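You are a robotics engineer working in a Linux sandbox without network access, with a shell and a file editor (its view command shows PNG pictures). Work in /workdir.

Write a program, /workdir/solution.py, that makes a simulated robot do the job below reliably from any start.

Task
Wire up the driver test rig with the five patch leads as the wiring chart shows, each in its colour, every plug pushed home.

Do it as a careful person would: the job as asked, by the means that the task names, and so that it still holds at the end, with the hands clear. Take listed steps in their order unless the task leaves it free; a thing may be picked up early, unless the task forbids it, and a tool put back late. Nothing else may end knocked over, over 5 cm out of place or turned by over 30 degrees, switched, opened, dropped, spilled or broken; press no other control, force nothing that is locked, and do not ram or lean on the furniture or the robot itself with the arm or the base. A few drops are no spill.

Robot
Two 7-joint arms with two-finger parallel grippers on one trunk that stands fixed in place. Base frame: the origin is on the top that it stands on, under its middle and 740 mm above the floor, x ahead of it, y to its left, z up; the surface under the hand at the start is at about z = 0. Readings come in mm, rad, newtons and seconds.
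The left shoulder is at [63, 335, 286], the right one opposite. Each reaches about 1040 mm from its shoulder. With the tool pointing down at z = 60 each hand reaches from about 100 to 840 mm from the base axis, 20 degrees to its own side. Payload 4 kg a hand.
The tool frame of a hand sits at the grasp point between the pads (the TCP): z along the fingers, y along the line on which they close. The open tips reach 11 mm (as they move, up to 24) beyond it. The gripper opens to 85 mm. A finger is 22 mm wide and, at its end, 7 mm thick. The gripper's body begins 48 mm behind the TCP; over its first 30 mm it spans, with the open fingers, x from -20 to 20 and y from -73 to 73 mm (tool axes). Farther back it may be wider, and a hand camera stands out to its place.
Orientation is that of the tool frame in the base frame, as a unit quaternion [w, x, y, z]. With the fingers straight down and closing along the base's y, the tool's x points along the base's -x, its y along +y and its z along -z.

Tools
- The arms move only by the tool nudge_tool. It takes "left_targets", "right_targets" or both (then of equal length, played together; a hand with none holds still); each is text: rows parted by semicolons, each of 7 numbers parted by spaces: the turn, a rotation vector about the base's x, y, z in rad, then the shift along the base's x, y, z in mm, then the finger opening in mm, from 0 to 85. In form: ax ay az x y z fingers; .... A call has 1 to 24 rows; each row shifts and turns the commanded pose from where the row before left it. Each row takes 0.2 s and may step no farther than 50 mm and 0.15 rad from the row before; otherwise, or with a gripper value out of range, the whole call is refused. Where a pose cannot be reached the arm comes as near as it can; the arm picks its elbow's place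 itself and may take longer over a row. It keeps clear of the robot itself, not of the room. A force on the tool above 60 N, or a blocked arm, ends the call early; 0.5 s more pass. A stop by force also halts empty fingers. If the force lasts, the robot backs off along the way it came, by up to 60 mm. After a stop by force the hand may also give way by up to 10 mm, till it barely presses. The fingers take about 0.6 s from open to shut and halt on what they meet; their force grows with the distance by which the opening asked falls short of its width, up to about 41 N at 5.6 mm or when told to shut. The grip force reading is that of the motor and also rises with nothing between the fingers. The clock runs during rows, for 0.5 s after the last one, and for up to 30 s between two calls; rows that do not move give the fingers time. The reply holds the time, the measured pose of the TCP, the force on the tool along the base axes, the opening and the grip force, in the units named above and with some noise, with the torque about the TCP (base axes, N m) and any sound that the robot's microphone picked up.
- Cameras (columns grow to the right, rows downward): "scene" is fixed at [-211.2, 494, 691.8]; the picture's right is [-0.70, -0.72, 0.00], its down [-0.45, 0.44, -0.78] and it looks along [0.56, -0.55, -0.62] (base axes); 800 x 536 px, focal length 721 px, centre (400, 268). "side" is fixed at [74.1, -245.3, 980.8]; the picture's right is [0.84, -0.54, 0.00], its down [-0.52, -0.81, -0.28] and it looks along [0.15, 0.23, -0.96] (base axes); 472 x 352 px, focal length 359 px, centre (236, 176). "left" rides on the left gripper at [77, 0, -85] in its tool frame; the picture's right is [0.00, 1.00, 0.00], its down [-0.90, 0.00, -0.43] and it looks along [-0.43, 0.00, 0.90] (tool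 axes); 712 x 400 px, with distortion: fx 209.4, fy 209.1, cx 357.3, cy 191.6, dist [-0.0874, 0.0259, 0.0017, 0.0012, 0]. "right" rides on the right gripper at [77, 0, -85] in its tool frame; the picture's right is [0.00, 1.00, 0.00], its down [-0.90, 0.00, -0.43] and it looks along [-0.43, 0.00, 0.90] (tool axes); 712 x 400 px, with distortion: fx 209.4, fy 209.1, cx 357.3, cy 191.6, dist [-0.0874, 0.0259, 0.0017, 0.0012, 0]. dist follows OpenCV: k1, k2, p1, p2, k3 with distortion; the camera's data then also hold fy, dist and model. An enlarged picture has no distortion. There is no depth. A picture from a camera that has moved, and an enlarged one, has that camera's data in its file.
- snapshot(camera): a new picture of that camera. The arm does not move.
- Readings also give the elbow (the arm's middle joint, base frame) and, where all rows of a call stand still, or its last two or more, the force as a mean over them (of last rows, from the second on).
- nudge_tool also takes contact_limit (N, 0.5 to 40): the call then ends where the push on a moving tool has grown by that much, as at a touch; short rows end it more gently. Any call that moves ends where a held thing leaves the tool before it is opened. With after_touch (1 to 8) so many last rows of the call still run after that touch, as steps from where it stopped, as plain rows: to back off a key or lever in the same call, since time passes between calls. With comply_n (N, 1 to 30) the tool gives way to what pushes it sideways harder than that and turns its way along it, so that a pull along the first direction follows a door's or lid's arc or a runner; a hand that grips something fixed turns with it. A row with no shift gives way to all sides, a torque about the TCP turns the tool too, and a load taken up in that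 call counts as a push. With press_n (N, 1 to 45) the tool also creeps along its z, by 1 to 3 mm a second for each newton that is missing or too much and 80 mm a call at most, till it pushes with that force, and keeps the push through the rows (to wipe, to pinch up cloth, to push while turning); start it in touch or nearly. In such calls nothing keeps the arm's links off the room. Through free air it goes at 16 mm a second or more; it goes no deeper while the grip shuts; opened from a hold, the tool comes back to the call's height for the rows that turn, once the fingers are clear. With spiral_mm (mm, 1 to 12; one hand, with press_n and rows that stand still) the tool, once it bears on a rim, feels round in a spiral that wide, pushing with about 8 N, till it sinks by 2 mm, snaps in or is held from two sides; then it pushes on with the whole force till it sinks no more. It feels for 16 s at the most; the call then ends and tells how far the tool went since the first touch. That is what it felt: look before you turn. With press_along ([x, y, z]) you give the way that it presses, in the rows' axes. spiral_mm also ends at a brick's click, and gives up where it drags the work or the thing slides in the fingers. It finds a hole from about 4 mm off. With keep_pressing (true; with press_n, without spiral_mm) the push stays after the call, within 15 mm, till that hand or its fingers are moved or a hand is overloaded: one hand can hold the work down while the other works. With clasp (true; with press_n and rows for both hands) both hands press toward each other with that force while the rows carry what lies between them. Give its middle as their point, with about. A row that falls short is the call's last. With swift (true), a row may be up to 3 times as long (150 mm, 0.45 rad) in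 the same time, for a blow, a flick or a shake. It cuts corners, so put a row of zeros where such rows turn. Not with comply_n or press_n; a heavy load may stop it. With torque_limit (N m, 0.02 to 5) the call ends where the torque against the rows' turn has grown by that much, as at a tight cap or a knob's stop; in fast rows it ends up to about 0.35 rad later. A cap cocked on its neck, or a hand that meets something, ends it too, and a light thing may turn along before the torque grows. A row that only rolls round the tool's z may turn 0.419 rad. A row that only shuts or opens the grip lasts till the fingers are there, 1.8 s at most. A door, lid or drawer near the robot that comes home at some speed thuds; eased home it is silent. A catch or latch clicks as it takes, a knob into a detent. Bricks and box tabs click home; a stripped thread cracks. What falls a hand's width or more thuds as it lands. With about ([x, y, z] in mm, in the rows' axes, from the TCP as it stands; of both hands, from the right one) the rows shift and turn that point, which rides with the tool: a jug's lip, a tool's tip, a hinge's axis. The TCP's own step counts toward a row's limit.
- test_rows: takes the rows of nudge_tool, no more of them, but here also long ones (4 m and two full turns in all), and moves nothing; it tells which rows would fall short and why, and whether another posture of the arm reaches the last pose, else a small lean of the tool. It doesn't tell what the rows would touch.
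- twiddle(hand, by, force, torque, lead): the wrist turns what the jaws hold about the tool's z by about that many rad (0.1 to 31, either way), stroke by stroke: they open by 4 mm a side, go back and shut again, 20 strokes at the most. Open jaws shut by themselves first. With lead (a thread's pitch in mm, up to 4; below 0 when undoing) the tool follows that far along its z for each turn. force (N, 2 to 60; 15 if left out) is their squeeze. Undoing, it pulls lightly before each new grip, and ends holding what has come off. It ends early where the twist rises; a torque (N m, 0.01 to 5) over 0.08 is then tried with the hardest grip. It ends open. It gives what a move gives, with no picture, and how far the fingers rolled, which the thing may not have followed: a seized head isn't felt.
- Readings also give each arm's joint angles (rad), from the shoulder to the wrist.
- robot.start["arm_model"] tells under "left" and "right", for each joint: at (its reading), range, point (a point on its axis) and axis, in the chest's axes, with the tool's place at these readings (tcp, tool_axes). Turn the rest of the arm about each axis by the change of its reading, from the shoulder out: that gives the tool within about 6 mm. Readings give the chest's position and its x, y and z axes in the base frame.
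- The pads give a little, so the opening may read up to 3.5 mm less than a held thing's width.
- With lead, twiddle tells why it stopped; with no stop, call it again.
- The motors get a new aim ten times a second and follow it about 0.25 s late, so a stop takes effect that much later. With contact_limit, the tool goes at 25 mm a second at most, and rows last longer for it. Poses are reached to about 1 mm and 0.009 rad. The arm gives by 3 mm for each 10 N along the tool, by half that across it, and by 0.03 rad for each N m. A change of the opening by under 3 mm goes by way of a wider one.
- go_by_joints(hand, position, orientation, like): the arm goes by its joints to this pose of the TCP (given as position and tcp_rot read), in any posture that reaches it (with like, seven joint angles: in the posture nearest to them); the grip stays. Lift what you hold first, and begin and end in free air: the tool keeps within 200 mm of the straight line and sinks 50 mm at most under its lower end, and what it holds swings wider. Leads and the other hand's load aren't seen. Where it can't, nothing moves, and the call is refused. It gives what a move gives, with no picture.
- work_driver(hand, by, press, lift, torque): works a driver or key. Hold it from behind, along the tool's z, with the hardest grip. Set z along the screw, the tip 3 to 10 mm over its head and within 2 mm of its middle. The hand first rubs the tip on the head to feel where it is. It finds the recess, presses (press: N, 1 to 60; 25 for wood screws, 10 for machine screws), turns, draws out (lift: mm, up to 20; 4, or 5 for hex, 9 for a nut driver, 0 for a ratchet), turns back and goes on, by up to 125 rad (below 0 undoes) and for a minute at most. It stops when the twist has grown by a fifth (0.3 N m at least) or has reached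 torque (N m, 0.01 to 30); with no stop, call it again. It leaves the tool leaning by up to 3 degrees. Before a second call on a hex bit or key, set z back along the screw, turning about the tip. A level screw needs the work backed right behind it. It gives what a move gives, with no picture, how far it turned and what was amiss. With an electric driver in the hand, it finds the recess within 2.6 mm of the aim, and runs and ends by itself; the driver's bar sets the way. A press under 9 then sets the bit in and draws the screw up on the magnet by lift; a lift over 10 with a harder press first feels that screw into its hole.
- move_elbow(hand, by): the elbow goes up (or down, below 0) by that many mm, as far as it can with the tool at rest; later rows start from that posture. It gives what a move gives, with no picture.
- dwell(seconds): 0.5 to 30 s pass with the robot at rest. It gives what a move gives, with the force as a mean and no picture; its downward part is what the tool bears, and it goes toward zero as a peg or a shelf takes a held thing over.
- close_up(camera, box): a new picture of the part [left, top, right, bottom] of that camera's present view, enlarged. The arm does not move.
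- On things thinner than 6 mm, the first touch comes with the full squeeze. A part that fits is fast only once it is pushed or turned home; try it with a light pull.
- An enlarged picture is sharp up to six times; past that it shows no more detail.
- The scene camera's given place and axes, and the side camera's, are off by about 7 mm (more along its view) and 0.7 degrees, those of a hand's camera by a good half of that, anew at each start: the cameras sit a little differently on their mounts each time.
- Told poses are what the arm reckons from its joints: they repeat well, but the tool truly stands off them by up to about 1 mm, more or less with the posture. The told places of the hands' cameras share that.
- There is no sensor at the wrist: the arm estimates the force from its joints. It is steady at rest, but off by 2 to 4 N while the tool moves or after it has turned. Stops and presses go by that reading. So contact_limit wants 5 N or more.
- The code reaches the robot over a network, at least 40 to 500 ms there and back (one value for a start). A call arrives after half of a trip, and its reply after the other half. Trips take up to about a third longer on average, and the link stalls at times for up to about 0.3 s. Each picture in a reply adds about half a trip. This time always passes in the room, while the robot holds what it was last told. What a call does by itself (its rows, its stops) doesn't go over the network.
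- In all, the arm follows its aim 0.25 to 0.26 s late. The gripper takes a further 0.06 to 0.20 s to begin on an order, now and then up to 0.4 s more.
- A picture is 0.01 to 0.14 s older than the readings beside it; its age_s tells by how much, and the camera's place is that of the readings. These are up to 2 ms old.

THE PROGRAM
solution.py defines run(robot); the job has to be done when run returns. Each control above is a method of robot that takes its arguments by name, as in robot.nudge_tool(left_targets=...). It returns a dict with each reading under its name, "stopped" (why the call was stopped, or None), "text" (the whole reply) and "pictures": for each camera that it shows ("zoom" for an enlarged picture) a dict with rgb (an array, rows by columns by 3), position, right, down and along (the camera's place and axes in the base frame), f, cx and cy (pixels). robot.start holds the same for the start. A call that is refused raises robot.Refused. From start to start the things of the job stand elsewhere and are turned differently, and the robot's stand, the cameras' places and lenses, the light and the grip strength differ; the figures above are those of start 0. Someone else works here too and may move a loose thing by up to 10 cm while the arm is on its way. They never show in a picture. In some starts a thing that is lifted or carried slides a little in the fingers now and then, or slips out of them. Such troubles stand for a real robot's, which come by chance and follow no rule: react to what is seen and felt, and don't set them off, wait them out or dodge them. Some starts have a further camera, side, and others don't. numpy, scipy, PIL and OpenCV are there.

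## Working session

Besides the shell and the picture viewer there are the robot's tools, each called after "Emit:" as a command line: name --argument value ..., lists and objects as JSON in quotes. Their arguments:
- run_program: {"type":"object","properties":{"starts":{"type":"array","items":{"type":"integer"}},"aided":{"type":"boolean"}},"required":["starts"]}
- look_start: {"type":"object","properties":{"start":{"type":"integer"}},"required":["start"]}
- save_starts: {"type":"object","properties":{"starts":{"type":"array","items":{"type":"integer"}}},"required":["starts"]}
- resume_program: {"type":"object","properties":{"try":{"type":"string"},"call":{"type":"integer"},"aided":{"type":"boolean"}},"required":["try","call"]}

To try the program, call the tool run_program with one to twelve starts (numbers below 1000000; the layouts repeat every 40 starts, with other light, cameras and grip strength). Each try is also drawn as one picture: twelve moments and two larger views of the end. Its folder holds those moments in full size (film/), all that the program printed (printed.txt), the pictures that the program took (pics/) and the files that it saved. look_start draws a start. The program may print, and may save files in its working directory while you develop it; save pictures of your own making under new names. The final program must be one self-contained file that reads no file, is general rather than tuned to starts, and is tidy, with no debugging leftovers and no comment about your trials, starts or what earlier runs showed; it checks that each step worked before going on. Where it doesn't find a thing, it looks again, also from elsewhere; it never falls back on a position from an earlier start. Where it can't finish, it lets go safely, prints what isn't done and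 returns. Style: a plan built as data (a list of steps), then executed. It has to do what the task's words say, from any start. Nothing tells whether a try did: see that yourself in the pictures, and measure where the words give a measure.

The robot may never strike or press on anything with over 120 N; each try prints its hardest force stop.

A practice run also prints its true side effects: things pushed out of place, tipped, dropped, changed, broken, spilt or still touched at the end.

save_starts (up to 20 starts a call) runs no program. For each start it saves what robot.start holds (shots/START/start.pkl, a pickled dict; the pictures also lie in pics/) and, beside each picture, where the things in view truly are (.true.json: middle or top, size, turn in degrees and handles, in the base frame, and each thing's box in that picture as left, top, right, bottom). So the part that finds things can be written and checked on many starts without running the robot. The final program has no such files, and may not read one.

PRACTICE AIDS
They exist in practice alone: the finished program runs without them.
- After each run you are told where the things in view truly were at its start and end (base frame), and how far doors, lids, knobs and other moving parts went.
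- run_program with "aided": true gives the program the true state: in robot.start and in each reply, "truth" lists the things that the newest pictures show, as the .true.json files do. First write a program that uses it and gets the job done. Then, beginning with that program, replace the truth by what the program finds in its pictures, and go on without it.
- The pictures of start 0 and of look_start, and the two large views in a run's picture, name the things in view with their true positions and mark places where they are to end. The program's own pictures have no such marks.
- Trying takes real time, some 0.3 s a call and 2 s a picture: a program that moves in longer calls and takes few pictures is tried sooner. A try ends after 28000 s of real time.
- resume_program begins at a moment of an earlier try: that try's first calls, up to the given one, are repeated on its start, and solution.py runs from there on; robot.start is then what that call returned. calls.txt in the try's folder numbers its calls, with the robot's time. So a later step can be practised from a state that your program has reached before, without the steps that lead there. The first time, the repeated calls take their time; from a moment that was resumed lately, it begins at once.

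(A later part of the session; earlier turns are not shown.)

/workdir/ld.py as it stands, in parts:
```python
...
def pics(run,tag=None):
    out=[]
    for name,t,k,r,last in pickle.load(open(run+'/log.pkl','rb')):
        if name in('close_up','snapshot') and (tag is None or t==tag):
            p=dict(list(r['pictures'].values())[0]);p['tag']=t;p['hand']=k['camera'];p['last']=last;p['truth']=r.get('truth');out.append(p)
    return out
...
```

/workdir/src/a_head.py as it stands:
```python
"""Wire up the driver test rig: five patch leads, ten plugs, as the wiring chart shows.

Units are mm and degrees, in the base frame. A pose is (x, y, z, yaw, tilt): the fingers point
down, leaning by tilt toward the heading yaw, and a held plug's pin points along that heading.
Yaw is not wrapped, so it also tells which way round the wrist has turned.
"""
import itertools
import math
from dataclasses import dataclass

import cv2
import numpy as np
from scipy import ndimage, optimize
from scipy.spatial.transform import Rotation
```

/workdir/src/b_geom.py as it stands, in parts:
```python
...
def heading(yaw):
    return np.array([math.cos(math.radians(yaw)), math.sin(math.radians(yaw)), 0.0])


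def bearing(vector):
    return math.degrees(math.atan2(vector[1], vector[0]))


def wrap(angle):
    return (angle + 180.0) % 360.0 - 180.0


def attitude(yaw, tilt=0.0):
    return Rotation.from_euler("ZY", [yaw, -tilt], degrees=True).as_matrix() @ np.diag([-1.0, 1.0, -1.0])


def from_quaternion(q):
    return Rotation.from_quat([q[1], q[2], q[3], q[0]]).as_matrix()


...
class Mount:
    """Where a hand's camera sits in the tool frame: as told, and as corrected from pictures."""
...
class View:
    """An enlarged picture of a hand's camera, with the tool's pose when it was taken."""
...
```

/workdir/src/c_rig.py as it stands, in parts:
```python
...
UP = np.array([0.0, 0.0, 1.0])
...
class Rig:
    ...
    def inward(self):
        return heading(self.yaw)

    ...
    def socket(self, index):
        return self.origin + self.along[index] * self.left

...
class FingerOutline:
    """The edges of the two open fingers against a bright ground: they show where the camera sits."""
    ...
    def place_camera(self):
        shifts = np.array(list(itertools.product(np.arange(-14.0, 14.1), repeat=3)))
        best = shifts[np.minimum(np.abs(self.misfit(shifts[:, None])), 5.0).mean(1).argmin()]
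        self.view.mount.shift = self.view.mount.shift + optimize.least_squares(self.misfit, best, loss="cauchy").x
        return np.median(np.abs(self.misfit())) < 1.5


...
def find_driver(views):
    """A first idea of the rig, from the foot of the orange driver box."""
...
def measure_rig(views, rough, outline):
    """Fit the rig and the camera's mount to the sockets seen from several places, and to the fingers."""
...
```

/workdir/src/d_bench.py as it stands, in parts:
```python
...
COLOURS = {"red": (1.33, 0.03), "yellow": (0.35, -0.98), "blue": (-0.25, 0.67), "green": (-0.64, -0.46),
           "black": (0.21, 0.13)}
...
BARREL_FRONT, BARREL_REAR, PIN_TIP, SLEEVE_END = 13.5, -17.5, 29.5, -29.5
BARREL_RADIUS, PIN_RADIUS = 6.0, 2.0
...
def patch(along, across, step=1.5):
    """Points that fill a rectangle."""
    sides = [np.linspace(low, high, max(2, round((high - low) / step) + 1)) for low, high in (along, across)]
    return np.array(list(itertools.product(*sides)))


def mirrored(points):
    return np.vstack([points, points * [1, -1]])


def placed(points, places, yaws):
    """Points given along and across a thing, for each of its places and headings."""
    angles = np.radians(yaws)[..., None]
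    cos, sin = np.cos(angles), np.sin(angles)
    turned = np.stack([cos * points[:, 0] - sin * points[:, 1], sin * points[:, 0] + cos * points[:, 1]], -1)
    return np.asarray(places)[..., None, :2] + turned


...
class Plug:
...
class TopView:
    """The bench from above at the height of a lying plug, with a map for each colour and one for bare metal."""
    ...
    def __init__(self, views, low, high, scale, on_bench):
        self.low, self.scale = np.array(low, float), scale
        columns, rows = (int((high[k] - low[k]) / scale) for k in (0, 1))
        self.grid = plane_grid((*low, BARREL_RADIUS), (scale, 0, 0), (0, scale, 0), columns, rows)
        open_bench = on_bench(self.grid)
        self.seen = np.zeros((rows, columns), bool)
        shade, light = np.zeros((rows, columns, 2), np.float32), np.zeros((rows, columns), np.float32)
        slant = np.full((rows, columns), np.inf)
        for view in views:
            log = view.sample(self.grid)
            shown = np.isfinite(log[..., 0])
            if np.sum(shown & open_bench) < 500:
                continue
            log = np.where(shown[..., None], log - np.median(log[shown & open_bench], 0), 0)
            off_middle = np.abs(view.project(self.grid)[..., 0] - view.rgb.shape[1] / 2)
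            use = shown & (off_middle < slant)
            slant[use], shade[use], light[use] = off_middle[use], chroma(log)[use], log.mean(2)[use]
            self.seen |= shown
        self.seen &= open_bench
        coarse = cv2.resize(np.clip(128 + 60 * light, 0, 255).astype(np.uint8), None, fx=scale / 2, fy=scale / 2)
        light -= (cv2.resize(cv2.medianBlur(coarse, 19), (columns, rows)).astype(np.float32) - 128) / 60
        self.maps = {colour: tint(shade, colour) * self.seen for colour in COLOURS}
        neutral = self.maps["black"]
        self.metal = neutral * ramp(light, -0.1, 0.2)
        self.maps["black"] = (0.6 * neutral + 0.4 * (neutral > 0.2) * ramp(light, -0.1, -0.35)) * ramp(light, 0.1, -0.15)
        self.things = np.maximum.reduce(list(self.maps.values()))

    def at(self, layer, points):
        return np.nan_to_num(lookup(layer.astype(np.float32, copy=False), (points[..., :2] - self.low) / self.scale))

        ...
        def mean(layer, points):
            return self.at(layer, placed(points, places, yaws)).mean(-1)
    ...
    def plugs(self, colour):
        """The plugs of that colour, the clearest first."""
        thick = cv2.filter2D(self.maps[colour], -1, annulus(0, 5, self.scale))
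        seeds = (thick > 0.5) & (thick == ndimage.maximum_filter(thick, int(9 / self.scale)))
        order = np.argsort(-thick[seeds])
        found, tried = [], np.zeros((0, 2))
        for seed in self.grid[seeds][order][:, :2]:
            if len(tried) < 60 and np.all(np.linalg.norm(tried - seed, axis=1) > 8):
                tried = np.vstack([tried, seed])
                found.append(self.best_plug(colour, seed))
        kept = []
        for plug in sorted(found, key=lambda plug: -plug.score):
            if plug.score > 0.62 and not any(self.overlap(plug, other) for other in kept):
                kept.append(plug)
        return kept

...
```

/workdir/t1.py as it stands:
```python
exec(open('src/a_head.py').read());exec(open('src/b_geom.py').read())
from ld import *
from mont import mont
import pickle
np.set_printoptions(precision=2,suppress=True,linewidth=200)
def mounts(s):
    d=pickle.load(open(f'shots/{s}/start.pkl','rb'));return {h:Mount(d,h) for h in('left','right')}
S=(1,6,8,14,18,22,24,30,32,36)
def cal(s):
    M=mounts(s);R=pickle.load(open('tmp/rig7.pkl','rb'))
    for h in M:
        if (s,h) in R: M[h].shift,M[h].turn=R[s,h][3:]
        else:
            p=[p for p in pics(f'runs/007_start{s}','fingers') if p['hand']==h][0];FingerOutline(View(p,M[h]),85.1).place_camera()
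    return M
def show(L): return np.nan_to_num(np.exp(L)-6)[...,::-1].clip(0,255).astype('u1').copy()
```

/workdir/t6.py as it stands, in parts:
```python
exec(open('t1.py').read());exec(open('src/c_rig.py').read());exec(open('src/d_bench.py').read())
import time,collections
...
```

View /workdir/tmp/m.png

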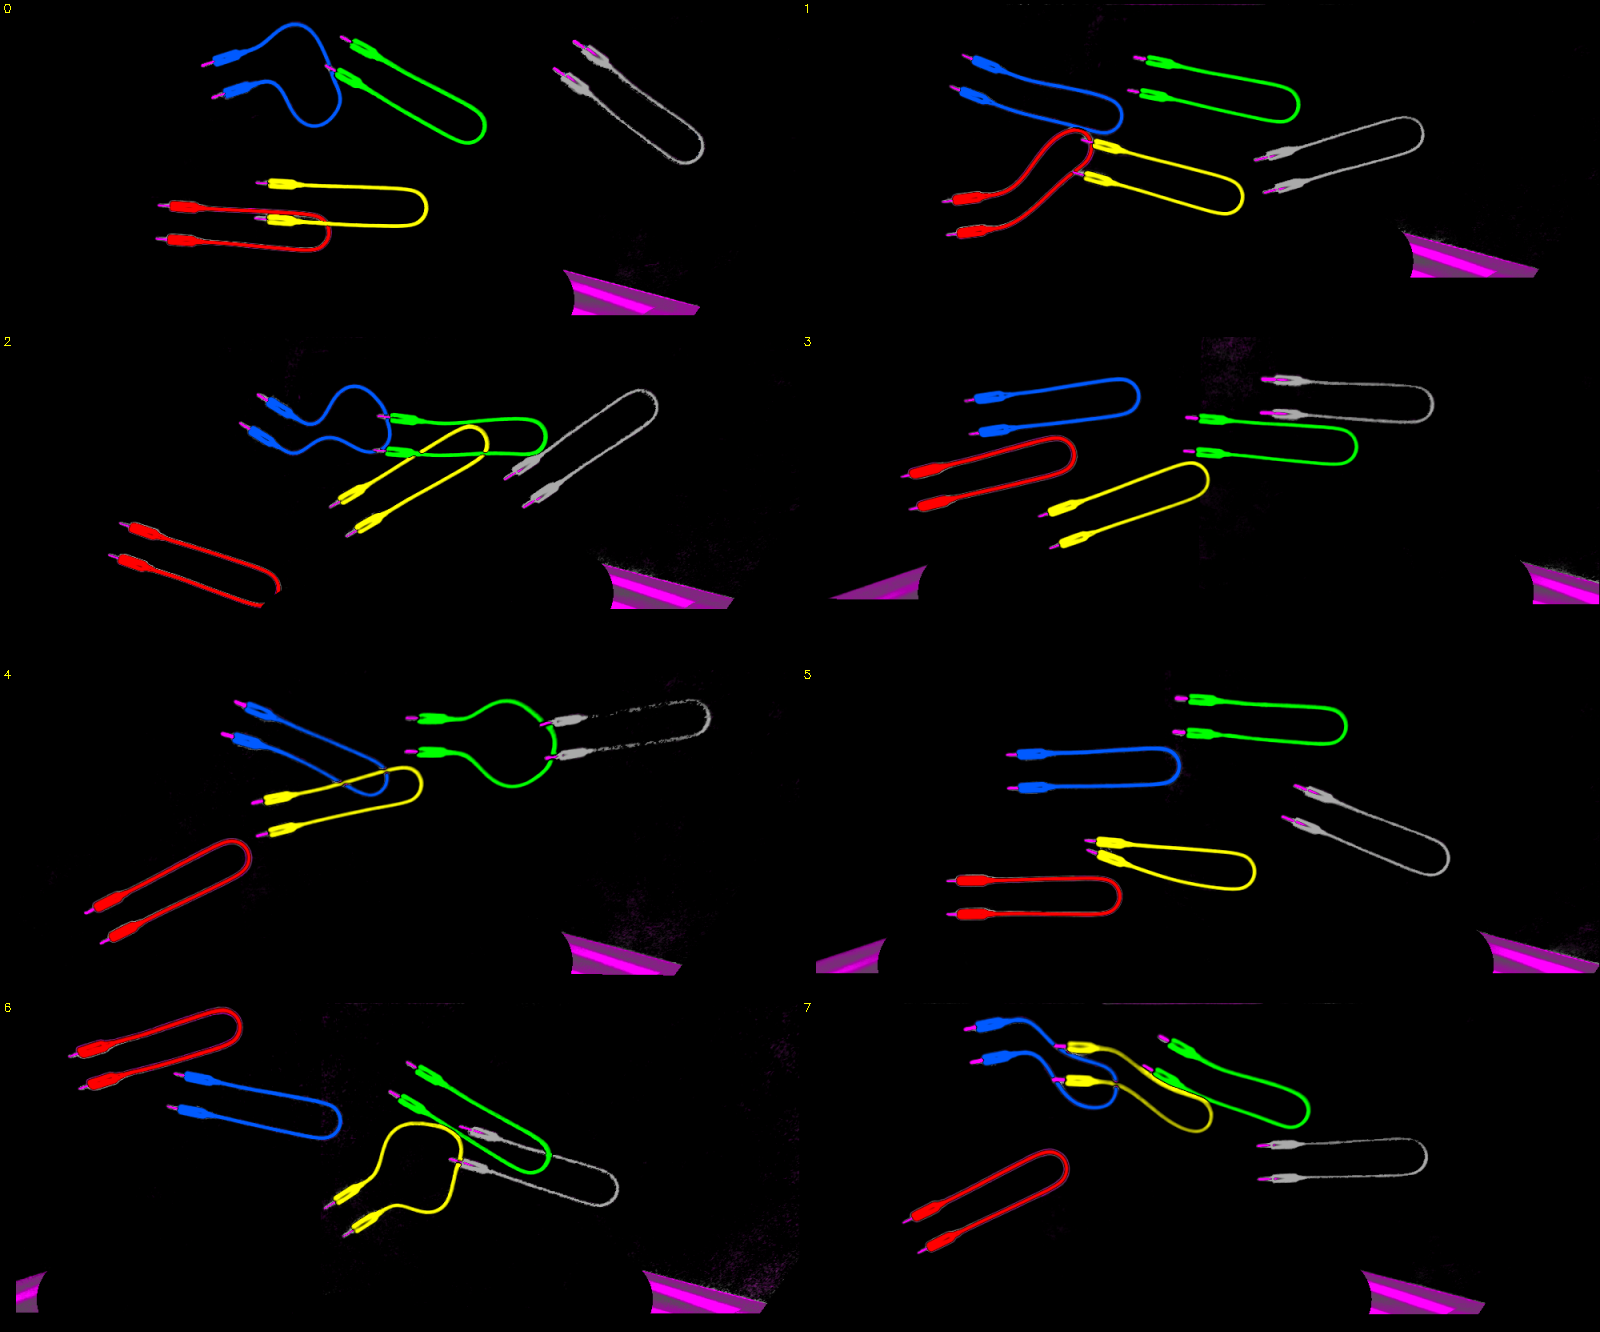

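```bash
cd /workdir; python3 - <<'E'
s=open('src/d_bench.py').read()
s=s.replace("""        self.things = np.maximum.reduce(list(self.maps.values()))
""","""        speck = np.ones((round(1.5 / scale) * 2 + 1,) * 2, np.uint8)
        self.maps["black"] *= 1 - cv2.dilate(self.maps["red"], speck)
        self.maps = {colour: cv2.morphologyEx(layer.astype(np.float32), cv2.MORPH_CLOSE, speck[1:, 1:])
                     for colour, layer in self.maps.items()}
        self.things = np.maximum.reduce(list(self.maps.values()))
""").replace("speck[1:, 1:])","speck)").replace("round(1.5 / scale) * 2 + 1","round(1.2 / scale) * 2 + 1").replace("plug.score > 0.62","plug.score > 0.86")
open('src/d_bench.py','w').write(s)
E
cat >> src/c_rig.py <<'E'

def read_chart(view):
    """The colours of the chart's ten dots, in the order of the sockets from the left."""
    smooth = cv2.GaussianBlur(view.rgb, (0, 0), 1.0)
    pale = (smooth.min(2) > 0.7 * smooth.max(2)) & (smooth.min(2) > np.percentile(smooth.min(2), 60))
    hue, strength, value = np.moveaxis(cv2.cvtColor(smooth / np.median(smooth[pale], 0), cv2.COLOR_RGB2HSV), -1, 0)
    vivid = (strength > 0.4) & (value > 0.3)
    masks = {"red": vivid & ((hue < 13) | (hue > 335)), "yellow": vivid & (hue > 39) & (hue < 75),
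             "green": vivid & (hue > 95) & (hue < 170), "blue": vivid & (hue > 200) & (hue < 250),
             "black": (strength < 0.4) & (value < 0.42)}
    for width in (9, 7, 11):
        dots = []
        for colour, mask in masks.items():
            round_only = cv2.morphologyEx(mask.astype(np.uint8), cv2.MORPH_OPEN,
                                          cv2.getStructuringElement(cv2.MORPH_ELLIPSE, (width, width)))
            _, _, boxes, middles = cv2.connectedComponentsWithStats(round_only)
            dots += [(*middle, colour) for box, middle in zip(boxes, middles) if max(box[2:4]) < 2.8 * width]
        for one, other in itertools.combinations([dot for dot in dots if dot[2] != "black"], 2):
            if abs(one[0] - other[0]) > 150:
                slope = (other[1] - one[1]) / (other[0] - one[0])
                row = [dot for dot in dots if abs(dot[1] - one[1] - slope * (dot[0] - one[0])) < 5]
                colours = [dot[2] for dot in sorted(row, reverse=True)]
                if sorted(colours) == sorted(2 * list(masks)):
                    return colours
    return None

E
cat > src/f_arms.py <<'E'

# ---------------------------------------------------------------- the arms

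BASES = {"left": np.array([60.0, 330.0]), "right": np.array([60.0, -330.0])}
OPEN = 85.0


class Trouble(Exception):
    """A step did not work out."""


def other(hand):
    return "right" if hand == "left" else "left"


def wrist_turn(hand, pose):
    """How far the tool is turned from the arm's own plane; 180 is the middle of the wrist's range."""
    turn = pose[3] - bearing(np.asarray(pose[:2]) - BASES[hand])
    return turn if hand == "left" else 360.0 - turn


class Arms:
    """Moves and pictures in terms of poses."""

    def __init__(self, robot):
        self.robot, self.state = robot, robot.start
        self.mounts = {hand: Mount(robot.start, hand) for hand in BASES}
        self.yaw = {hand: 0.0 for hand in BASES}
        self.grip = {hand: OPEN for hand in BASES}

    def place(self, hand):
        return np.array(self.state[hand + "_position"], float)

    def tool(self, hand):
        return from_quaternion(self.state[hand + "_tcp_rot"])

    def gap(self, hand):
        return self.state[hand + "_finger_gap"]

    def pose(self, hand):
        tool = self.tool(hand)
        yaw = self.yaw[hand] + wrap(bearing(tool[:, 1]) - 90 - self.yaw[hand])
        return np.array([*self.place(hand), yaw, math.degrees(math.atan2(tool[:, 2] @ heading(yaw), -tool[2, 2]))])

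    def play(self, hand, rows, **options):
        """Run rows of (turn, shift); tells whether the robot stopped them."""
        lines = [" ".join(f"{value:.4f}" for value in (*turn, *shift, self.grip[hand])) for turn, shift in rows]
        for first in range(0, len(lines), 24):
            self.state = self.robot.nudge_tool(**{hand + "_targets": "; ".join(lines[first:first + 24])}, **options)
            self.yaw[hand] = self.pose(hand)[3]
            if self.state["stopped"]:
                return True
        return False

    def move(self, hand, *poses, grip=None, step=45.0, settle=0):
        """Go through these poses in free air, keeping off the arm's own base."""
        here, tool = self.pose(hand), self.tool(hand)
        path = [here]
        for pose in poses:
            pose = np.append(pose, [0.0] * (5 - len(pose)))
            change = pose - path[-1]
            count = math.ceil(max(np.linalg.norm(change[:3]) / step, np.linalg.norm(change[3:]) / 7.0, 1))
            path += list(np.linspace(path[-1], pose, count + 1)[1:])
        path = np.array(path)
        outward = path[:, :2] - BASES[hand]
        radius = np.linalg.norm(outward, axis=1, keepdims=True)
        path[:, :2] = BASES[hand] + outward * np.maximum(1.0, min(275.0, radius[0, 0], radius[-1, 0]) / radius)
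        rows = []
        for before, after in zip(path, path[1:]):
            turn = Rotation.from_matrix(attitude(*after[3:]) @ tool.T).as_rotvec()
            parts = math.ceil(max(np.linalg.norm(turn) / 0.145, np.linalg.norm((after - before)[:3]) / 49.0, 1))
            rows += [(turn / parts, (after - before)[:3] / parts)] * parts
            tool = attitude(*after[3:])
        self.grip[hand] = self.grip[hand] if grip is None else grip
        if self.play(hand, rows + [(np.zeros(3), np.zeros(3))] * settle):
            raise Trouble(f"the {hand} arm was stopped: {self.state['stopped']}")
        miss = self.pose(hand) - path[-1]
        if np.linalg.norm(miss[:3]) > 8 or np.abs(miss[3:]).max() > 4:
            raise Trouble(f"the {hand} arm fell short of its pose")

    def slide(self, hand, shift, step=10.0, settle=0, **options):
        """Shift the tool in a straight line from where it was last sent; tells whether it was stopped."""
        count = math.ceil(max(np.linalg.norm(shift) / step, 1))
        rows = [(np.zeros(3), np.asarray(shift) / count)] * count + [(np.zeros(3), np.zeros(3))] * settle
        return self.play(hand, rows, **options)

    def fingers(self, hand, grip):
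        self.grip[hand] = grip
        self.slide(hand, np.zeros(3), settle=2)
        return self.gap(hand)

    def jump(self, hand, pose):
        """Go to a pose by the joints, into the plain posture with the elbow up."""
        side = -1.0 if hand == "left" else 1.0
        swing = math.radians(bearing(np.asarray(pose[:2]) - BASES[hand]))
        like = [side * swing, 0.25, 0.0, 1.6, 0.0, 1.3, float(np.clip(math.radians(180 - wrist_turn(hand, pose)), -2.6, 2.6))]
        x, y, z, w = Rotation.from_matrix(attitude(*pose[3:])).as_quat()
        self.state = self.robot.go_by_joints(hand=hand, position=[float(v) for v in pose[:3]], orientation=[w, x, y, z], like=like)
        self.yaw[hand] = pose[3]
        if np.linalg.norm(self.place(hand) - pose[:3]) > 10:
            raise Trouble(f"the {hand} arm did not get to its place")

    def look(self, hand, box):
        reply = self.robot.close_up(camera=hand, box=[int(round(edge)) for edge in box])
        return View(reply["pictures"]["zoom"], self.mounts[hand])

    def box_round(self, hand, points, margin=4.0):
        """The part of the hand camera's picture that shows these points."""
        mount, lens = self.mounts[hand], self.robot.start["pictures"][hand]
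        local = ((np.asarray(points) - self.place(hand)) @ self.tool(hand) - mount.place - mount.shift) @ mount.axes
        flat = local[:, :2] / local[:, 2:]
        square = np.sum(flat ** 2, axis=1, keepdims=True)
        uv = [lens["cx"], lens["cy"]] + lens["f"] * flat * (1 + lens["dist"][0] * square + lens["dist"][1] * square ** 2)
        size = np.array(lens["rgb"].shape[1::-1])
        return [*np.clip(uv.min(0) - margin, 0, size - 20), *np.clip(uv.max(0) + margin, 20, size)]

E
cat > src/e_hold.py <<'E'

# ---------------------------------------------------------------- a plug in the fingers

@dataclass
class Hold:
    """A held plug in the tool frame: its middle lies ahead of the TCP and below it, its pin rises by pitch."""
    ahead: float
    below: float
    aside: float = 0.0
    pitch: float = 0.0

    def axis(self):
        return np.array([-math.cos(math.radians(self.pitch)), 0.0, -math.sin(math.radians(self.pitch))])

    def point(self, along):
        return np.array([-self.ahead, self.aside, self.below]) + along * self.axis()

E
cat > src/g_job.py <<'E'

# ---------------------------------------------------------------- the job

GRASP_HEIGHT = 25.3      # the fingertips are then just off the bench
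HOVER_HEIGHT = 135.0     # the fingertips then clear the boxes
CARRY_HEIGHT = 95.0
PLUG_GAP = (9.3, 13.0)   # what the fingers read on a plug's barrel
LONGEST_TURN = 200.0
TETHER = 300.0           # how far a plug may be taken from the socket that holds its lead's other end


@dataclass
class Grasp:
    """Where the fingers go down, how wide, and how much is in their way."""
    place: np.ndarray
    yaw: float
    opening: float
    cost: float


@dataclass
class Carry:
    """One way to move a plug: by which hand, with which yaw, to a socket or else to a pose on the bench."""
    cost: float
    plug: Plug
    hand: str
    yaw: float
    goal: np.ndarray
    socket: int = None


class Job:
    def __init__(self, robot):
        self.arms = Arms(robot)
        self.rig = None
        self.rigs = {}
        self.chart = None
        self.filled = set()
        self.working = None
        self.failures = []

    # ------------------------------------------------------------ places

    def rest_pose(self, hand):
        if hand == "left":
            return np.array([440.0, 400.0, 310.0, 90.0])
        return np.array([420.0, -370.0 if self.rig is None else min(self.rig.origin[1] - 380, -330.0), 320.0, 180.0])

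    def can_reach(self, hand, pose):
        """Whether the hand can stand upright here, low over the bench, clear of the robot and the boxes."""
        place, ahead = np.asarray(pose[:2]), heading(pose[3])[:2]
        camera = place - 80 * ahead
        turn, own_side = wrist_turn(hand, pose), place[1] * np.sign(BASES[hand][1])
        across = math.radians(pose[3] - self.rig.yaw)
        needed = max(64 * abs(math.sin(across)) + 26 * abs(math.cos(across)), 45 * math.cos(across), -80 * math.cos(across))
        return (258 < np.linalg.norm(place - BASES[hand]) < 690
                and (-35 <= turn <= 320 or 320 < turn <= 385 and own_side > 160)
                and abs(place[1] - self.rest_pose(other(hand))[1]) > 165
                and own_side > -abs(self.rest_pose(other(hand))[1])
                and all(np.linalg.norm(place - post) > 150 and np.linalg.norm(camera - post) > 115
                        for post in (np.zeros(2), BASES[other(hand)]))
                and self.rig.local(place)[0] > needed and -500 < self.rig.local(place)[1] < 360)

    def yaws_for(self, hand, place, yaw):
        return [yaw + turns for turns in (-360, 0, 360) if self.can_reach(hand, (*place[:2], 0, yaw + turns))]

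    def on_bench(self, points):
        before, along = self.rig.local(points)
        x, y = points[..., 0], points[..., 1]
        return (before > 5) & (along > -580) & (along < 400) & (np.hypot(x - 60, np.abs(y) - 330) > 55) & (np.hypot(x, y) > 70)

    def sockets_of(self, colour):
        return [index for index, shown in enumerate(self.chart) if shown == colour]

    # ------------------------------------------------------------ getting ready

    def rise(self, hand, height=HOVER_HEIGHT):
        pose = self.arms.pose(hand)
        if pose[2] < height - 5:
            self.arms.move(hand, [*pose[:2], height, *pose[3:]])

    def send_to_rest(self, hand):
        self.rise(hand)
        pose, rest = self.arms.pose(hand), self.rest_pose(hand)
        self.arms.move(hand, [*pose[:2], max(pose[2], 200.0), pose[3]], rest, grip=OPEN)

    def take_over(self, hand):
        """Only one arm works before the rig at a time."""
        if self.working not in (None, hand):
            self.send_to_rest(self.working)
        self.working = hand

    def make_room(self):
        self.arms.jump("right", self.rest_pose("right"))

    def find_rig(self):
        self.working = "left"
        for y, tilt in ((30, 8), (-90, 14), (80, 2)):
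            self.arms.jump("left", np.array([300.0, y, 300.0, 0.0, tilt]))
            self.rig = find_driver([self.arms.look("left", box) for box in ((0, 0, 400, 226), (312, 0, 712, 226))])
            if self.rig is not None:
                self.arms.move("right", self.rest_pose("right"))
                return
        raise Trouble("the driver box was not found")

    def survey(self, hand):
        """Find where this hand's camera sits, and the sockets as this arm reckons them."""
        self.take_over(hand)
        arms, rig = self.arms, self.rig
        side, yaw = (1.0, 0.0) if hand == "left" else (-1.0, 360.0)
        near = min(side * rig.origin[1] + 120, 90.0) * side - rig.origin[1]
        middle = min(side * rig.origin[1], 70.0) * side - rig.origin[1]
        for back in (0.0, 20.0, -15.0):
            arms.move(hand, [*rig.point(10 + back, middle, 250), yaw, 40], grip=OPEN, settle=2)
            outline = FingerOutline(arms.look(hand, (222, 190, 492, 342)), arms.gap(hand))
            if not outline.place_camera():
                continue
            views = []
            for before, along, height, tilt in ((40, middle, 230, 18), (80, near, 135, 22), (80, near - side * 200, 135, 22)):
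                arms.move(hand, [*rig.point(before + back, along, height), yaw, tilt], settle=3)
                reach = 300 if height > 200 else 230
                for ends in ((along - reach, along + 30), (along - 30, along + reach)):
                    corners = [rig.point(0, np.clip(end, -305, 305), z) for end in ends for z in (0, 72)]
                    views.append(arms.look(hand, arms.box_round(hand, corners)))
            self.rigs[hand] = measure_rig(views, rig, outline)
            note("survey", hand, self.rigs[hand], arms.mounts[hand].shift, np.degrees(arms.mounts[hand].turn))  # DBG
            if self.rigs[hand] is not None:
                self.rig = self.rigs["left"]
                return
        self.rigs.pop(hand, None)
        raise Trouble("the ten sockets were not found")

    def read_wiring(self):
        for before, along, tilt in ((10, -24, 48), (-10, -50, 53), (30, 0, 50)):
            along = min(along, 70 - self.rig.origin[1])
            self.arms.move("left", [*self.rig.point(before, along, 250), 0.0, tilt], grip=OPEN, settle=1)
            corners = [self.rig.point(-250, end, 185) for end in (-250, 210)]
            left, top, right, bottom = self.arms.box_round("left", corners)
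            self.chart = read_chart(self.arms.look("left", (left, top - 60, right, bottom + 60)))
            note("chart", self.chart)  # DBG
            if self.chart is not None:
                return
        raise Trouble("the wiring chart could not be read")

    # ------------------------------------------------------------ looking at the leads

    def overview(self, sideways=0.0):
        self.take_over("left")
        arms, rig = self.arms, self.rig
        pose = np.array([275.0, min(rig.origin[1] + sideways, 40.0), 300.0, 0.0, -4.0])
        self.rise("left")
        arms.move("left", pose, grip=OPEN, settle=1)
        if abs(arms.state["left_joint angles"][2]) > 0.6 or arms.state["left_joint angles"][1] < 0:
            arms.jump("left", pose)
        views = [arms.look("left", box) for box in ((0, 0, 400, 226), (312, 0, 712, 226))]
        tag("over", 2)  # DBG
        return TopView(views, (20, rig.origin[1] - 580), (rig.origin[0], rig.origin[1] + 400), 1.0, self.on_bench)

    def close_view(self, hand, place, yaw):
        """Hover over a place and look at it."""
        arms = self.arms
        over = np.asarray(place[:2]) + 20 * heading(yaw)[:2]
        here = arms.pose(hand)
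        arms.move(hand, [*over, min(max(here[2], HOVER_HEIGHT), 190.0), yaw], [*over, HOVER_HEIGHT, yaw], grip=OPEN, settle=3)
        view = arms.look(hand, (200, 50, 514, 226))
        tag("hover")  # DBG
        return TopView([view], place[:2] - 100, place[:2] + 100, 0.5, self.on_bench)

    def loose_plugs(self, top, colour):
        """The plugs of that colour that lie on the bench."""
        seated = [self.rig.socket(index)[:2] - 10 * self.rig.inward[:2] for index in self.sockets_of(colour) if index in self.filled]
        plugs = [plug for plug in top.plugs(colour) if all(np.linalg.norm(plug.place - place) > 40 for place in seated)]
        return plugs[:2 - len(seated)]

    @staticmethod
    def best_grasp(top, place, yaw, own_width, openings, offsets):
        """Of these openings and offsets along the thing, the pair that has least in the fingers' way."""
        grasps = []
        for (opening, dislike), (offset, distaste) in itertools.product(openings.items(), offsets.items()):
            def cover(across):
                points = placed(mirrored(patch((offset - 11, offset + 11), across, 1.0)), place, np.array(yaw))
                return top.at(top.things, points).mean()
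            cost = 10 * cover((opening / 2 - 1, opening / 2 + 8.5)) + 10 * cover((own_width + 2, max(opening / 2, own_width + 3)))
            grasps.append(Grasp(place + offset * heading(yaw)[:2], yaw, opening, cost + dislike + distaste))
        return min(grasps, key=lambda grasp: grasp.cost)

    def plug_grasp(self, top, plug):
        return self.best_grasp(top, plug.place, plug.yaw, BARREL_RADIUS, {24: 0.0, 20: 0.15, 17: 0.4, 32: 0.1}, {-7: 0.0, -11: 0.2, -3: 0.2})

    # ------------------------------------------------------------ choosing what to do

    def straight_carries(self, plug):
        """The ways to take a plug from where it lies right into a free socket of its colour."""
        grip = plug.place - 7 * heading(plug.yaw)[:2]
        for hand, index in itertools.product(BASES, set(self.sockets_of(plug.colour)) - self.filled):
            before_socket = self.rig.point(50, self.rig.along[index], 0)
            for yaw, end in itertools.product(self.yaws_for(hand, grip, plug.yaw), self.yaws_for(hand, before_socket, self.rig.yaw)):
                if abs(end - yaw) < LONGEST_TURN:
                    cost = abs(end - yaw) / 200 + np.linalg.norm(before_socket[:2] - grip) / 600 + 0.5 * (hand == "right")
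                    yield Carry(cost, plug, hand, yaw, np.append(before_socket, end), index)

    def within_tether(self, colour, place, slack=0.0):
        anchors = [self.rig.point(45, self.rig.along[index], 0)[:2] for index in self.sockets_of(colour) if index in self.filled]
        return all(np.linalg.norm(place - anchor) < TETHER - slack for anchor in anchors)

    def staged_carries(self, top, plug):
        """The ways to lay a plug down on a free spot from which it can go into its socket."""
        grip = plug.place - 7 * heading(plug.yaw)[:2]
        for hand in BASES:
            for yaw in self.yaws_for(hand, grip, plug.yaw):
                for before, along, turn in itertools.product((130, 180, 230), range(-300, 301, 50), range(-135, 136, 45)):
                    goal = np.append(self.rig.point(before, along, 0), yaw + turn)
                    if not (self.can_reach(hand, goal) and self.within_tether(plug.colour, goal[:2], 50)):
                        continue
                    onward = [min((carry.cost for carry in self.straight_carries(Plug(plug.colour, goal[:2], wrap(goal[3] + error), 0))),
                                  default=np.inf) for error in (-20, 20)]
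                    if max(onward) < np.inf:
                        clutter = top.at(top.things, placed(patch((-30, 40), (-25, 25), 2), goal[:2], goal[3])).mean()
                        cost = 2 + max(onward) + abs(turn) / 200 + np.linalg.norm(goal[:2] - grip) / 600 + 20 * clutter
                        yield Carry(cost, plug, hand, yaw, goal)

    def bad_luck(self, place):
        return sum(np.linalg.norm(place - earlier) < 15 for earlier in self.failures)

    def choose_carry(self, top, plugs):
        options = []
        for plug in plugs:
            carries = list(self.straight_carries(plug)) or list(self.staged_carries(top, plug))
            extra = self.plug_grasp(top, plug).cost + 1.5 * self.bad_luck(plug.place)
            if self.bad_luck(plug.place) < 2:
                options += [(carry.cost + extra, carry) for carry in carries]
        return min(options, key=lambda option: option[0], default=(0, None))[1]

    def order_of_leads(self):
        """Leads go first whose cable, once plugged in, will lie on the fewest other plugs."""
        top = self.overview()
        places = {colour: [self.rig.local(plug.place) for plug in top.plugs(colour)[:2]] for colour in COLOURS}
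        order = []
        while len(order) < len(COLOURS):
            waiting = [colour for colour in COLOURS if colour not in order]

            def harm(colour):
                low, high = sorted(self.rig.along[self.sockets_of(colour)])
                covered = sum(before < 220 and low - 60 < along < high + 60
                              for name in waiting if name != colour for before, along in places[name])
                return covered + min((before for before, _ in places[colour]), default=400) / 150
            order.append(min(waiting, key=harm))
        return order

    # ------------------------------------------------------------ handling

    def close_on(self, hand, grasp):
        """Lower the fingers round a thing on the bench and shut them; gives the gap they read."""
        arms = self.arms
        yaw = arms.yaw[hand] + wrap(grasp.yaw - arms.yaw[hand])
        arms.move(hand, [*grasp.place, 105.0, yaw], [*grasp.place, 48.0, yaw], grip=grasp.opening, step=35, settle=3)
        if arms.slide(hand, np.append(grasp.place, GRASP_HEIGHT) - arms.place(hand), step=5, contact_limit=8):
            note("descent stopped", arms.place(hand), arms.state["stopped"])  # DBG
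            if arms.place(hand)[2] > GRASP_HEIGHT + 4:
                raise Trouble("the fingers landed on something")
            arms.slide(hand, 0.5 * UP)
        return arms.fingers(hand, 0.0)

    def pick_up(self, carry):
        arms, hand = self.arms, carry.hand
        self.take_over(hand)
        if hand not in self.rigs:
            self.survey(hand)
        top = self.close_view(hand, carry.plug.place, carry.yaw)
        near = [plug for plug in self.loose_plugs(top, carry.plug.colour)
                if np.linalg.norm(plug.place - carry.plug.place) < 15 and abs(wrap(plug.yaw - carry.yaw)) < 20]
        if not near:
            raise Trouble("the plug is not where it was seen")
        plug = min(near, key=lambda plug: np.linalg.norm(plug.place - carry.plug.place))
        grasp = self.plug_grasp(top, plug)
        gap = self.close_on(hand, grasp)
        note("grasp", plug, grasp, "gap", gap, arms.place(hand))  # DBG
        if not PLUG_GAP[0] < gap < PLUG_GAP[1]:
            raise Trouble("the fingers did not close on the plug alone")
        here = arms.place(hand)
        return Hold((plug.place - here[:2]) @ heading(plug.yaw)[:2], here[2] - BARREL_RADIUS)

    def carry_to(self, hand, goal):
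        """Lift what the hand holds, take it over and lower it to the goal."""
        here = self.arms.pose(hand)
        out = max(0.0, 90 - self.rig.local(here[:2])[0]) * self.rig.inward[:2]
        self.arms.move(hand, [*(here[:2] - 0.3 * out), 60.0, here[3]], [*(here[:2] - out), CARRY_HEIGHT, here[3]],
                       [*goal[:2], CARRY_HEIGHT, *goal[3:]], goal, step=28, settle=3)

    def let_go(self, hand, opening=24.0):
        self.arms.fingers(hand, opening)
        self.rise(hand)

    def aim_pose(self, hand, hold, hole, standoff, yaw):
        """The pose that puts the held plug on a socket's axis, its tip that far before the face."""
        tilt = -hold.pitch
        return np.array([*(hole - standoff * self.rigs[hand].inward - attitude(yaw, tilt) @ hold.point(PIN_TIP)), yaw, tilt])

    def plug_into(self, carry, hold):
        arms, hand, rig = self.arms, carry.hand, self.rigs[carry.hand]
        hole, yaw = rig.socket(carry.socket), carry.goal[3]

        def depth():
            return (arms.place(hand) + arms.tool(hand) @ hold.point(PIN_TIP) - hole) @ rig.inward
        def photo(name):  # DBG
            pts = [arms.place(hand) + arms.tool(hand) @ hold.point(-38), hole + 14 * UP]  # DBG
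            arms.look(hand, arms.box_round(hand, pts)); tag(name, 1, hold=hold, hole=hole, colour=carry.plug.colour, rig=rig)  # DBG
        self.carry_to(hand, self.aim_pose(hand, hold, hole, 20.0, yaw))
        photo("aim")  # DBG
        arms.move(hand, self.aim_pose(hand, hold, hole, 5.0, yaw), step=8, settle=3)
        error = self.aim_pose(hand, hold, hole, 5.0, yaw)[:3] - arms.place(hand)
        arms.slide(hand, error, settle=1)
        photo("near")  # DBG
        stopped = arms.slide(hand, 14 * rig.inward, step=3, contact_limit=7)
        note("stage1", stopped, error, "depth %.1f" % depth(), arms.state[hand + "_force"], arms.state["stopped"])  # DBG
        if depth() < 4.5:
            photo("miss")  # DBG
            arms.slide(hand, -20 * rig.inward)
            raise Trouble("the pin missed the socket")
        stopped = arms.slide(hand, (32 - depth()) * rig.inward, step=3, contact_limit=20)
        note("stage2", stopped, "depth %.1f" % depth(), arms.state[hand + "_force"], arms.pose(hand), arms.state["stopped"])  # DBG
        photo("home")  # DBG
        self.let_go(hand)
        self.filled.add(carry.socket)

    def drag_lead(self, top, colour, plugs):
        """Take a lead by its cable and draw it into the open."""
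        layer = top.maps[colour]
        cable = top.grid[layer > 0.6][:, :2]
        if len(cable) < 50:
            raise Trouble(f"the {colour} lead was not found")
        focus = plugs[0].place if plugs else cable[np.argmax(self.rig.local(cable)[0])]
        open_place = self.rig.point(170, np.clip(self.rig.local(focus)[1], -120, min(120, 60 - self.rig.origin[1])), 0)[:2]
        options = []
        for point in cable[::12]:
            around = cable[np.linalg.norm(cable - point, axis=1) < 12]
            spread, ways = np.linalg.eigh(np.cov(around.T)) if len(around) > 20 else ((9, 0), None)
            if spread[0] > 5 or spread[1] < 25 or self.rig.local(point)[0] < 110 and not self.within_tether(colour, point, 180):
                continue
            point = around.mean(0)
            for hand, sign in itertools.product(BASES, (1, -1)):
                for yaw in self.yaws_for(hand, point, bearing(sign * ways[:, 1])):
                    shift = open_place - focus
                    shift *= np.clip(np.linalg.norm(shift), 70, 170) / max(np.linalg.norm(shift), 1)
                    goal = np.array([*(point + shift), GRASP_HEIGHT + 1, yaw])
                    if self.can_reach(hand, goal) and self.within_tether(colour, goal[:2], 1.2 * np.linalg.norm(point - focus)):
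                        grasp = self.best_grasp(top, point, yaw, 2.5, {20: 0.0}, {0: 0.0})
                        cost = (grasp.cost + np.linalg.norm(point - focus) / 100 + (hand == "right") + 2 * self.bad_luck(point)
                                + abs(wrist_turn(hand, goal) - 130) / 400)
                        options.append((cost, hand, grasp, goal))
        if not options:
            raise Trouble(f"the {colour} lead lies out of reach")
        _, hand, grasp, goal = min(options, key=lambda option: option[0])
        note("drag", colour, hand, grasp, goal)  # DBG
        self.take_over(hand)
        if hand not in self.rigs:
            self.survey(hand)
        self.failures.append(grasp.place)
        top = self.close_view(hand, grasp.place, grasp.yaw)
        cable = top.grid[top.maps[colour] > 0.6][:, :2]
        cable = cable[np.linalg.norm(cable - grasp.place, axis=1) < 10]
        if len(cable) < 60:
            raise Trouble("the cable is not where it was seen")
        grasp.place = cable.mean(0)
        gap = self.close_on(hand, grasp)
        note("cable gap", gap)  # DBG
        if not 0.8 < gap < 5.5:
            raise Trouble("the fingers did not close on the cable alone")
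        here = self.arms.pose(hand)
        self.arms.move(hand, [*here[:2], 45.0, here[3]], [*goal[:2], 45.0, goal[3]], goal, step=20)
        self.let_go(hand)

    def back_off(self):
        """After trouble: set down what the working hand holds and lift it clear."""
        arms, hand = self.arms, self.working
        if hand is None:
            return
        here = arms.pose(hand)
        if arms.grip[hand] == 0 and arms.gap(hand) > 0.8 and here[2] > GRASP_HEIGHT + 6:
            away = max(0.0, 130 - self.rig.local(here[:2])[0]) * self.rig.inward[:2]
            arms.move(hand, [*(here[:2] - away), here[2], here[3]], [*(here[:2] - away), 42.0, here[3]], step=20)
            arms.slide(hand, (GRASP_HEIGHT + 1 - arms.place(hand)[2]) * UP, step=5, contact_limit=6)
        self.let_go(hand, max(24.0, min(arms.gap(hand) + 6, OPEN)))

    def plug_in(self, colour):
        """Put one more plug of this colour into a free socket that the chart gives it."""
        done = len(self.filled)
        for attempt in range(8):
            try:
                top = self.overview()
                plugs = self.loose_plugs(top, colour)
                carry = self.choose_carry(top, plugs)
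                note("choose", colour, plugs, "->", carry)  # DBG
                if carry is None:
                    self.drag_lead(top, colour, plugs)
                    continue
                self.failures.append(carry.plug.place)
                hold = self.pick_up(carry)
                if carry.socket is None:
                    self.carry_to(carry.hand, np.array([*carry.goal[:2], GRASP_HEIGHT + 3, carry.goal[3]]))
                    self.let_go(carry.hand)
                else:
                    self.plug_into(carry, hold)
            except Trouble as trouble:
                note("TROUBLE", trouble)  # DBG
                self.back_off()
            if len(self.filled) > done:
                self.failures.clear()
                return
        raise Trouble(f"a {colour} plug could not be put in")


def run(robot):
    robot = Recorder(robot)  # DBG
    job = Job(robot)
    try:
        job.make_room()
        job.find_rig()
        job.survey("left")
        job.read_wiring()
        order = job.order_of_leads()
        note("order", order)  # DBG
        for colour in order:
            for _ in range(2):
                try:
                    job.plug_in(colour)
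                except Trouble as trouble:
                    print(trouble)
                    break
        job.overview()
    finally:
        robot.save()  # DBG
E
cat > src/z_dbg.py <<'E'


import pickle, copy, time
np.set_printoptions(precision=1, suppress=True, linewidth=250, legacy="1.25")
LOG = []
REC = []


class Recorder:
    def __init__(self, robot):
        self.r, self.start, self.Refused, self.last, self.n = robot, robot.start, robot.Refused, robot.start, 0
        REC.append(self)

    def __getattr__(self, name):
        def call(**k):
            r = getattr(self.r, name)(**k)
            self.n += 1
            if "left_position" in r:
                self.last = r
            LOG.append([name, "", k, r, self.last, {"call": self.n}])
            return r
        return call

    def save(self):
        for e in LOG:
            for p in (e[3].get("pictures") or {}).values():
                if p["rgb"].ndim == 3:
                    p["rgb"] = cv2.imencode(".png", p["rgb"])[1]
        pickle.dump({"start": self.start, "log": LOG}, open("log.pkl", "wb"))


def tag(name, count=1, **info):
    for e in LOG[-count:]:
        e[1] = name
        e[5].update({k: (dict(vars(v)) if hasattr(v, "__dataclass_fields__") else v) for k, v in copy.deepcopy(info).items()})


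def short(x):
    if hasattr(x, "__dataclass_fields__"):
        return "(" + " ".join(short(v) for v in vars(x).values()) + ")"
    if isinstance(x, (list, tuple)):
        return "[" + " ".join(short(v) for v in x) + "]"
    if isinstance(x, (float, np.floating)):
        return "%.2f" % x if abs(x) < 10 else "%.1f" % x
    return " ".join(str(x).split())


def note(*a):
    with open("notes.txt", "a") as f:
        f.write("%d t%.0f " % (REC[0].n, REC[0].last["time"]) + " ".join(short(x) for x in a) + "\n")
E
cat > build.py <<'E'
import glob,sys,re
final=len(sys.argv)>1 and sys.argv[1]=='final'
s=''.join(open(f).read() for f in sorted(glob.glob('/workdir/src/*.py')) if not(final and 'z_dbg' in f))
if final: s=''.join(l for l in s.splitlines(True) if '# DBG' not in l)
open(sys.argv[2] if len(sys.argv)>2 else '/workdir/solution.py','w').write(s)
compile(s,'s','exec')
E
python3 build.py; sed -i 's/if np.linalg.norm(e)>6 or abs(ey)>12: print(.*$/if np.linalg.norm(e)>6 or abs(ey)>12: print("BAD",s,tag,col,round(pl.score,2))/' t6.py; python3 t6.py | tail -22
python3 - <<'E'
exec(open('/workdir/t1.py').read());exec(open('/workdir/src/c_rig.py').read())
for s in S:
    M=mounts(s);print(s,[read_chart(View(p,M['left'])) for p in pics(f'runs/007_start{s}','fingers')])
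E
```

```text
1 10 0.6s
6 10 0.5s
8 10 0.6s
14 10 0.5s
18 10 0.4s
22 10 0.5s
24 10 0.6s
30 10 0.4s
32 10 0.5s
36 10 0.5s
('over', 'red') 20 [-0.69 -0.61  0.29  1.4 ] [0.96 1.17 0.59 0.04] 1.3
('over', 'yellow') 20 [-1.47 -0.49  0.59  1.4 ] [0.59 1.45 1.22 0.04] 1.31
('over', 'blue') 20 [-1.3  -0.3  -0.11  1.41] [1.25 1.2  0.49 0.04] 1.33
('over', 'green') 20 [-2.24 -0.55 -0.36  1.41] [0.91 1.2  0.66 0.04] 1.32
('over', 'black') 20 [-1.05 -0.85  0.1   1.24] [1.33 1.33 0.39 0.05] 1.1
('hover', 'yellow') 18 [ 0.03 -0.17  0.42  1.46] [1.08 0.85 1.61 0.12] 1.01
('hover', 'blue') 15 [-0.08 -0.27  0.11  1.48] [0.74 0.92 0.33 0.04] 1.4
('hover', 'green') 18 [-0.44 -0.49  0.35  1.49] [1.01 0.79 0.5  0.01] 1.46
('hover', 'black') 10 [ 0.04 -0.73  0.43  1.16] [1.3  0.77 0.92 0.16] 0.9
1 [None, ['red', 'yellow', 'red', 'black', 'yellow', 'black', 'blue', 'green', 'blue', 'green']]
6 [None, ['red', 'yellow', 'red', 'black', 'yellow', 'black', 'blue', 'green', 'blue', 'green']]
8 [['red', 'yellow', 'red', 'black', 'yellow', 'black', 'blue', 'green', 'blue', 'green'], ['red', 'yellow', 'red', 'black', 'yellow', 'black', 'blue', 'green', 'blue', 'green']]
14 [['red', 'yellow', 'red', 'black', 'yellow', 'black', 'blue', 'green', 'blue', 'green'], ['red', 'yellow', 'red', 'black', 'yellow', 'black', 'blue', 'green', 'blue', 'green']]
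18 [['red', 'yellow', 'red', 'black', 'yellow', 'black', 'blue', 'green', 'blue', 'green'], ['red', 'yellow', 'red', 'black', 'yellow', 'black', 'blue', 'green', 'blue', 'green']]
22 [['red', 'yellow', 'red', 'black', 'yellow', 'black', 'blue', 'green', 'blue', 'green'], ['red', 'yellow', 'red', 'black', 'yellow', 'black', 'blue', 'green', 'blue', 'green']]
24 [['red', 'yellow', 'red', 'black', 'yellow', 'black', 'blue', 'green', 'blue', 'green'], ['red', 'yellow', 'red', 'black', 'yellow', 'black', 'blue', 'green', 'blue', 'green']]
30 [['red', 'yellow', 'red', 'black', 'yellow', 'black', 'blue', 'green', 'blue', 'green'], ['red', 'yellow', 'red', 'black', 'yellow', 'black', 'blue', 'green', 'blue', 'green']]
32 [['red', 'yellow', 'red', 'black', 'yellow', 'black', 'blue', 'green', 'blue', 'green'], ['red', 'yellow', 'red', 'black', 'yellow', 'black', 'blue', 'green', 'blue', 'green']]
36 [['red', 'yellow', 'red', 'black', 'yellow', 'black', 'blue', 'green', 'blue', 'green'], ['red', 'yellow', 'red', 'black', 'yellow', 'black', 'blue', 'green', 'blue', 'green']]
```

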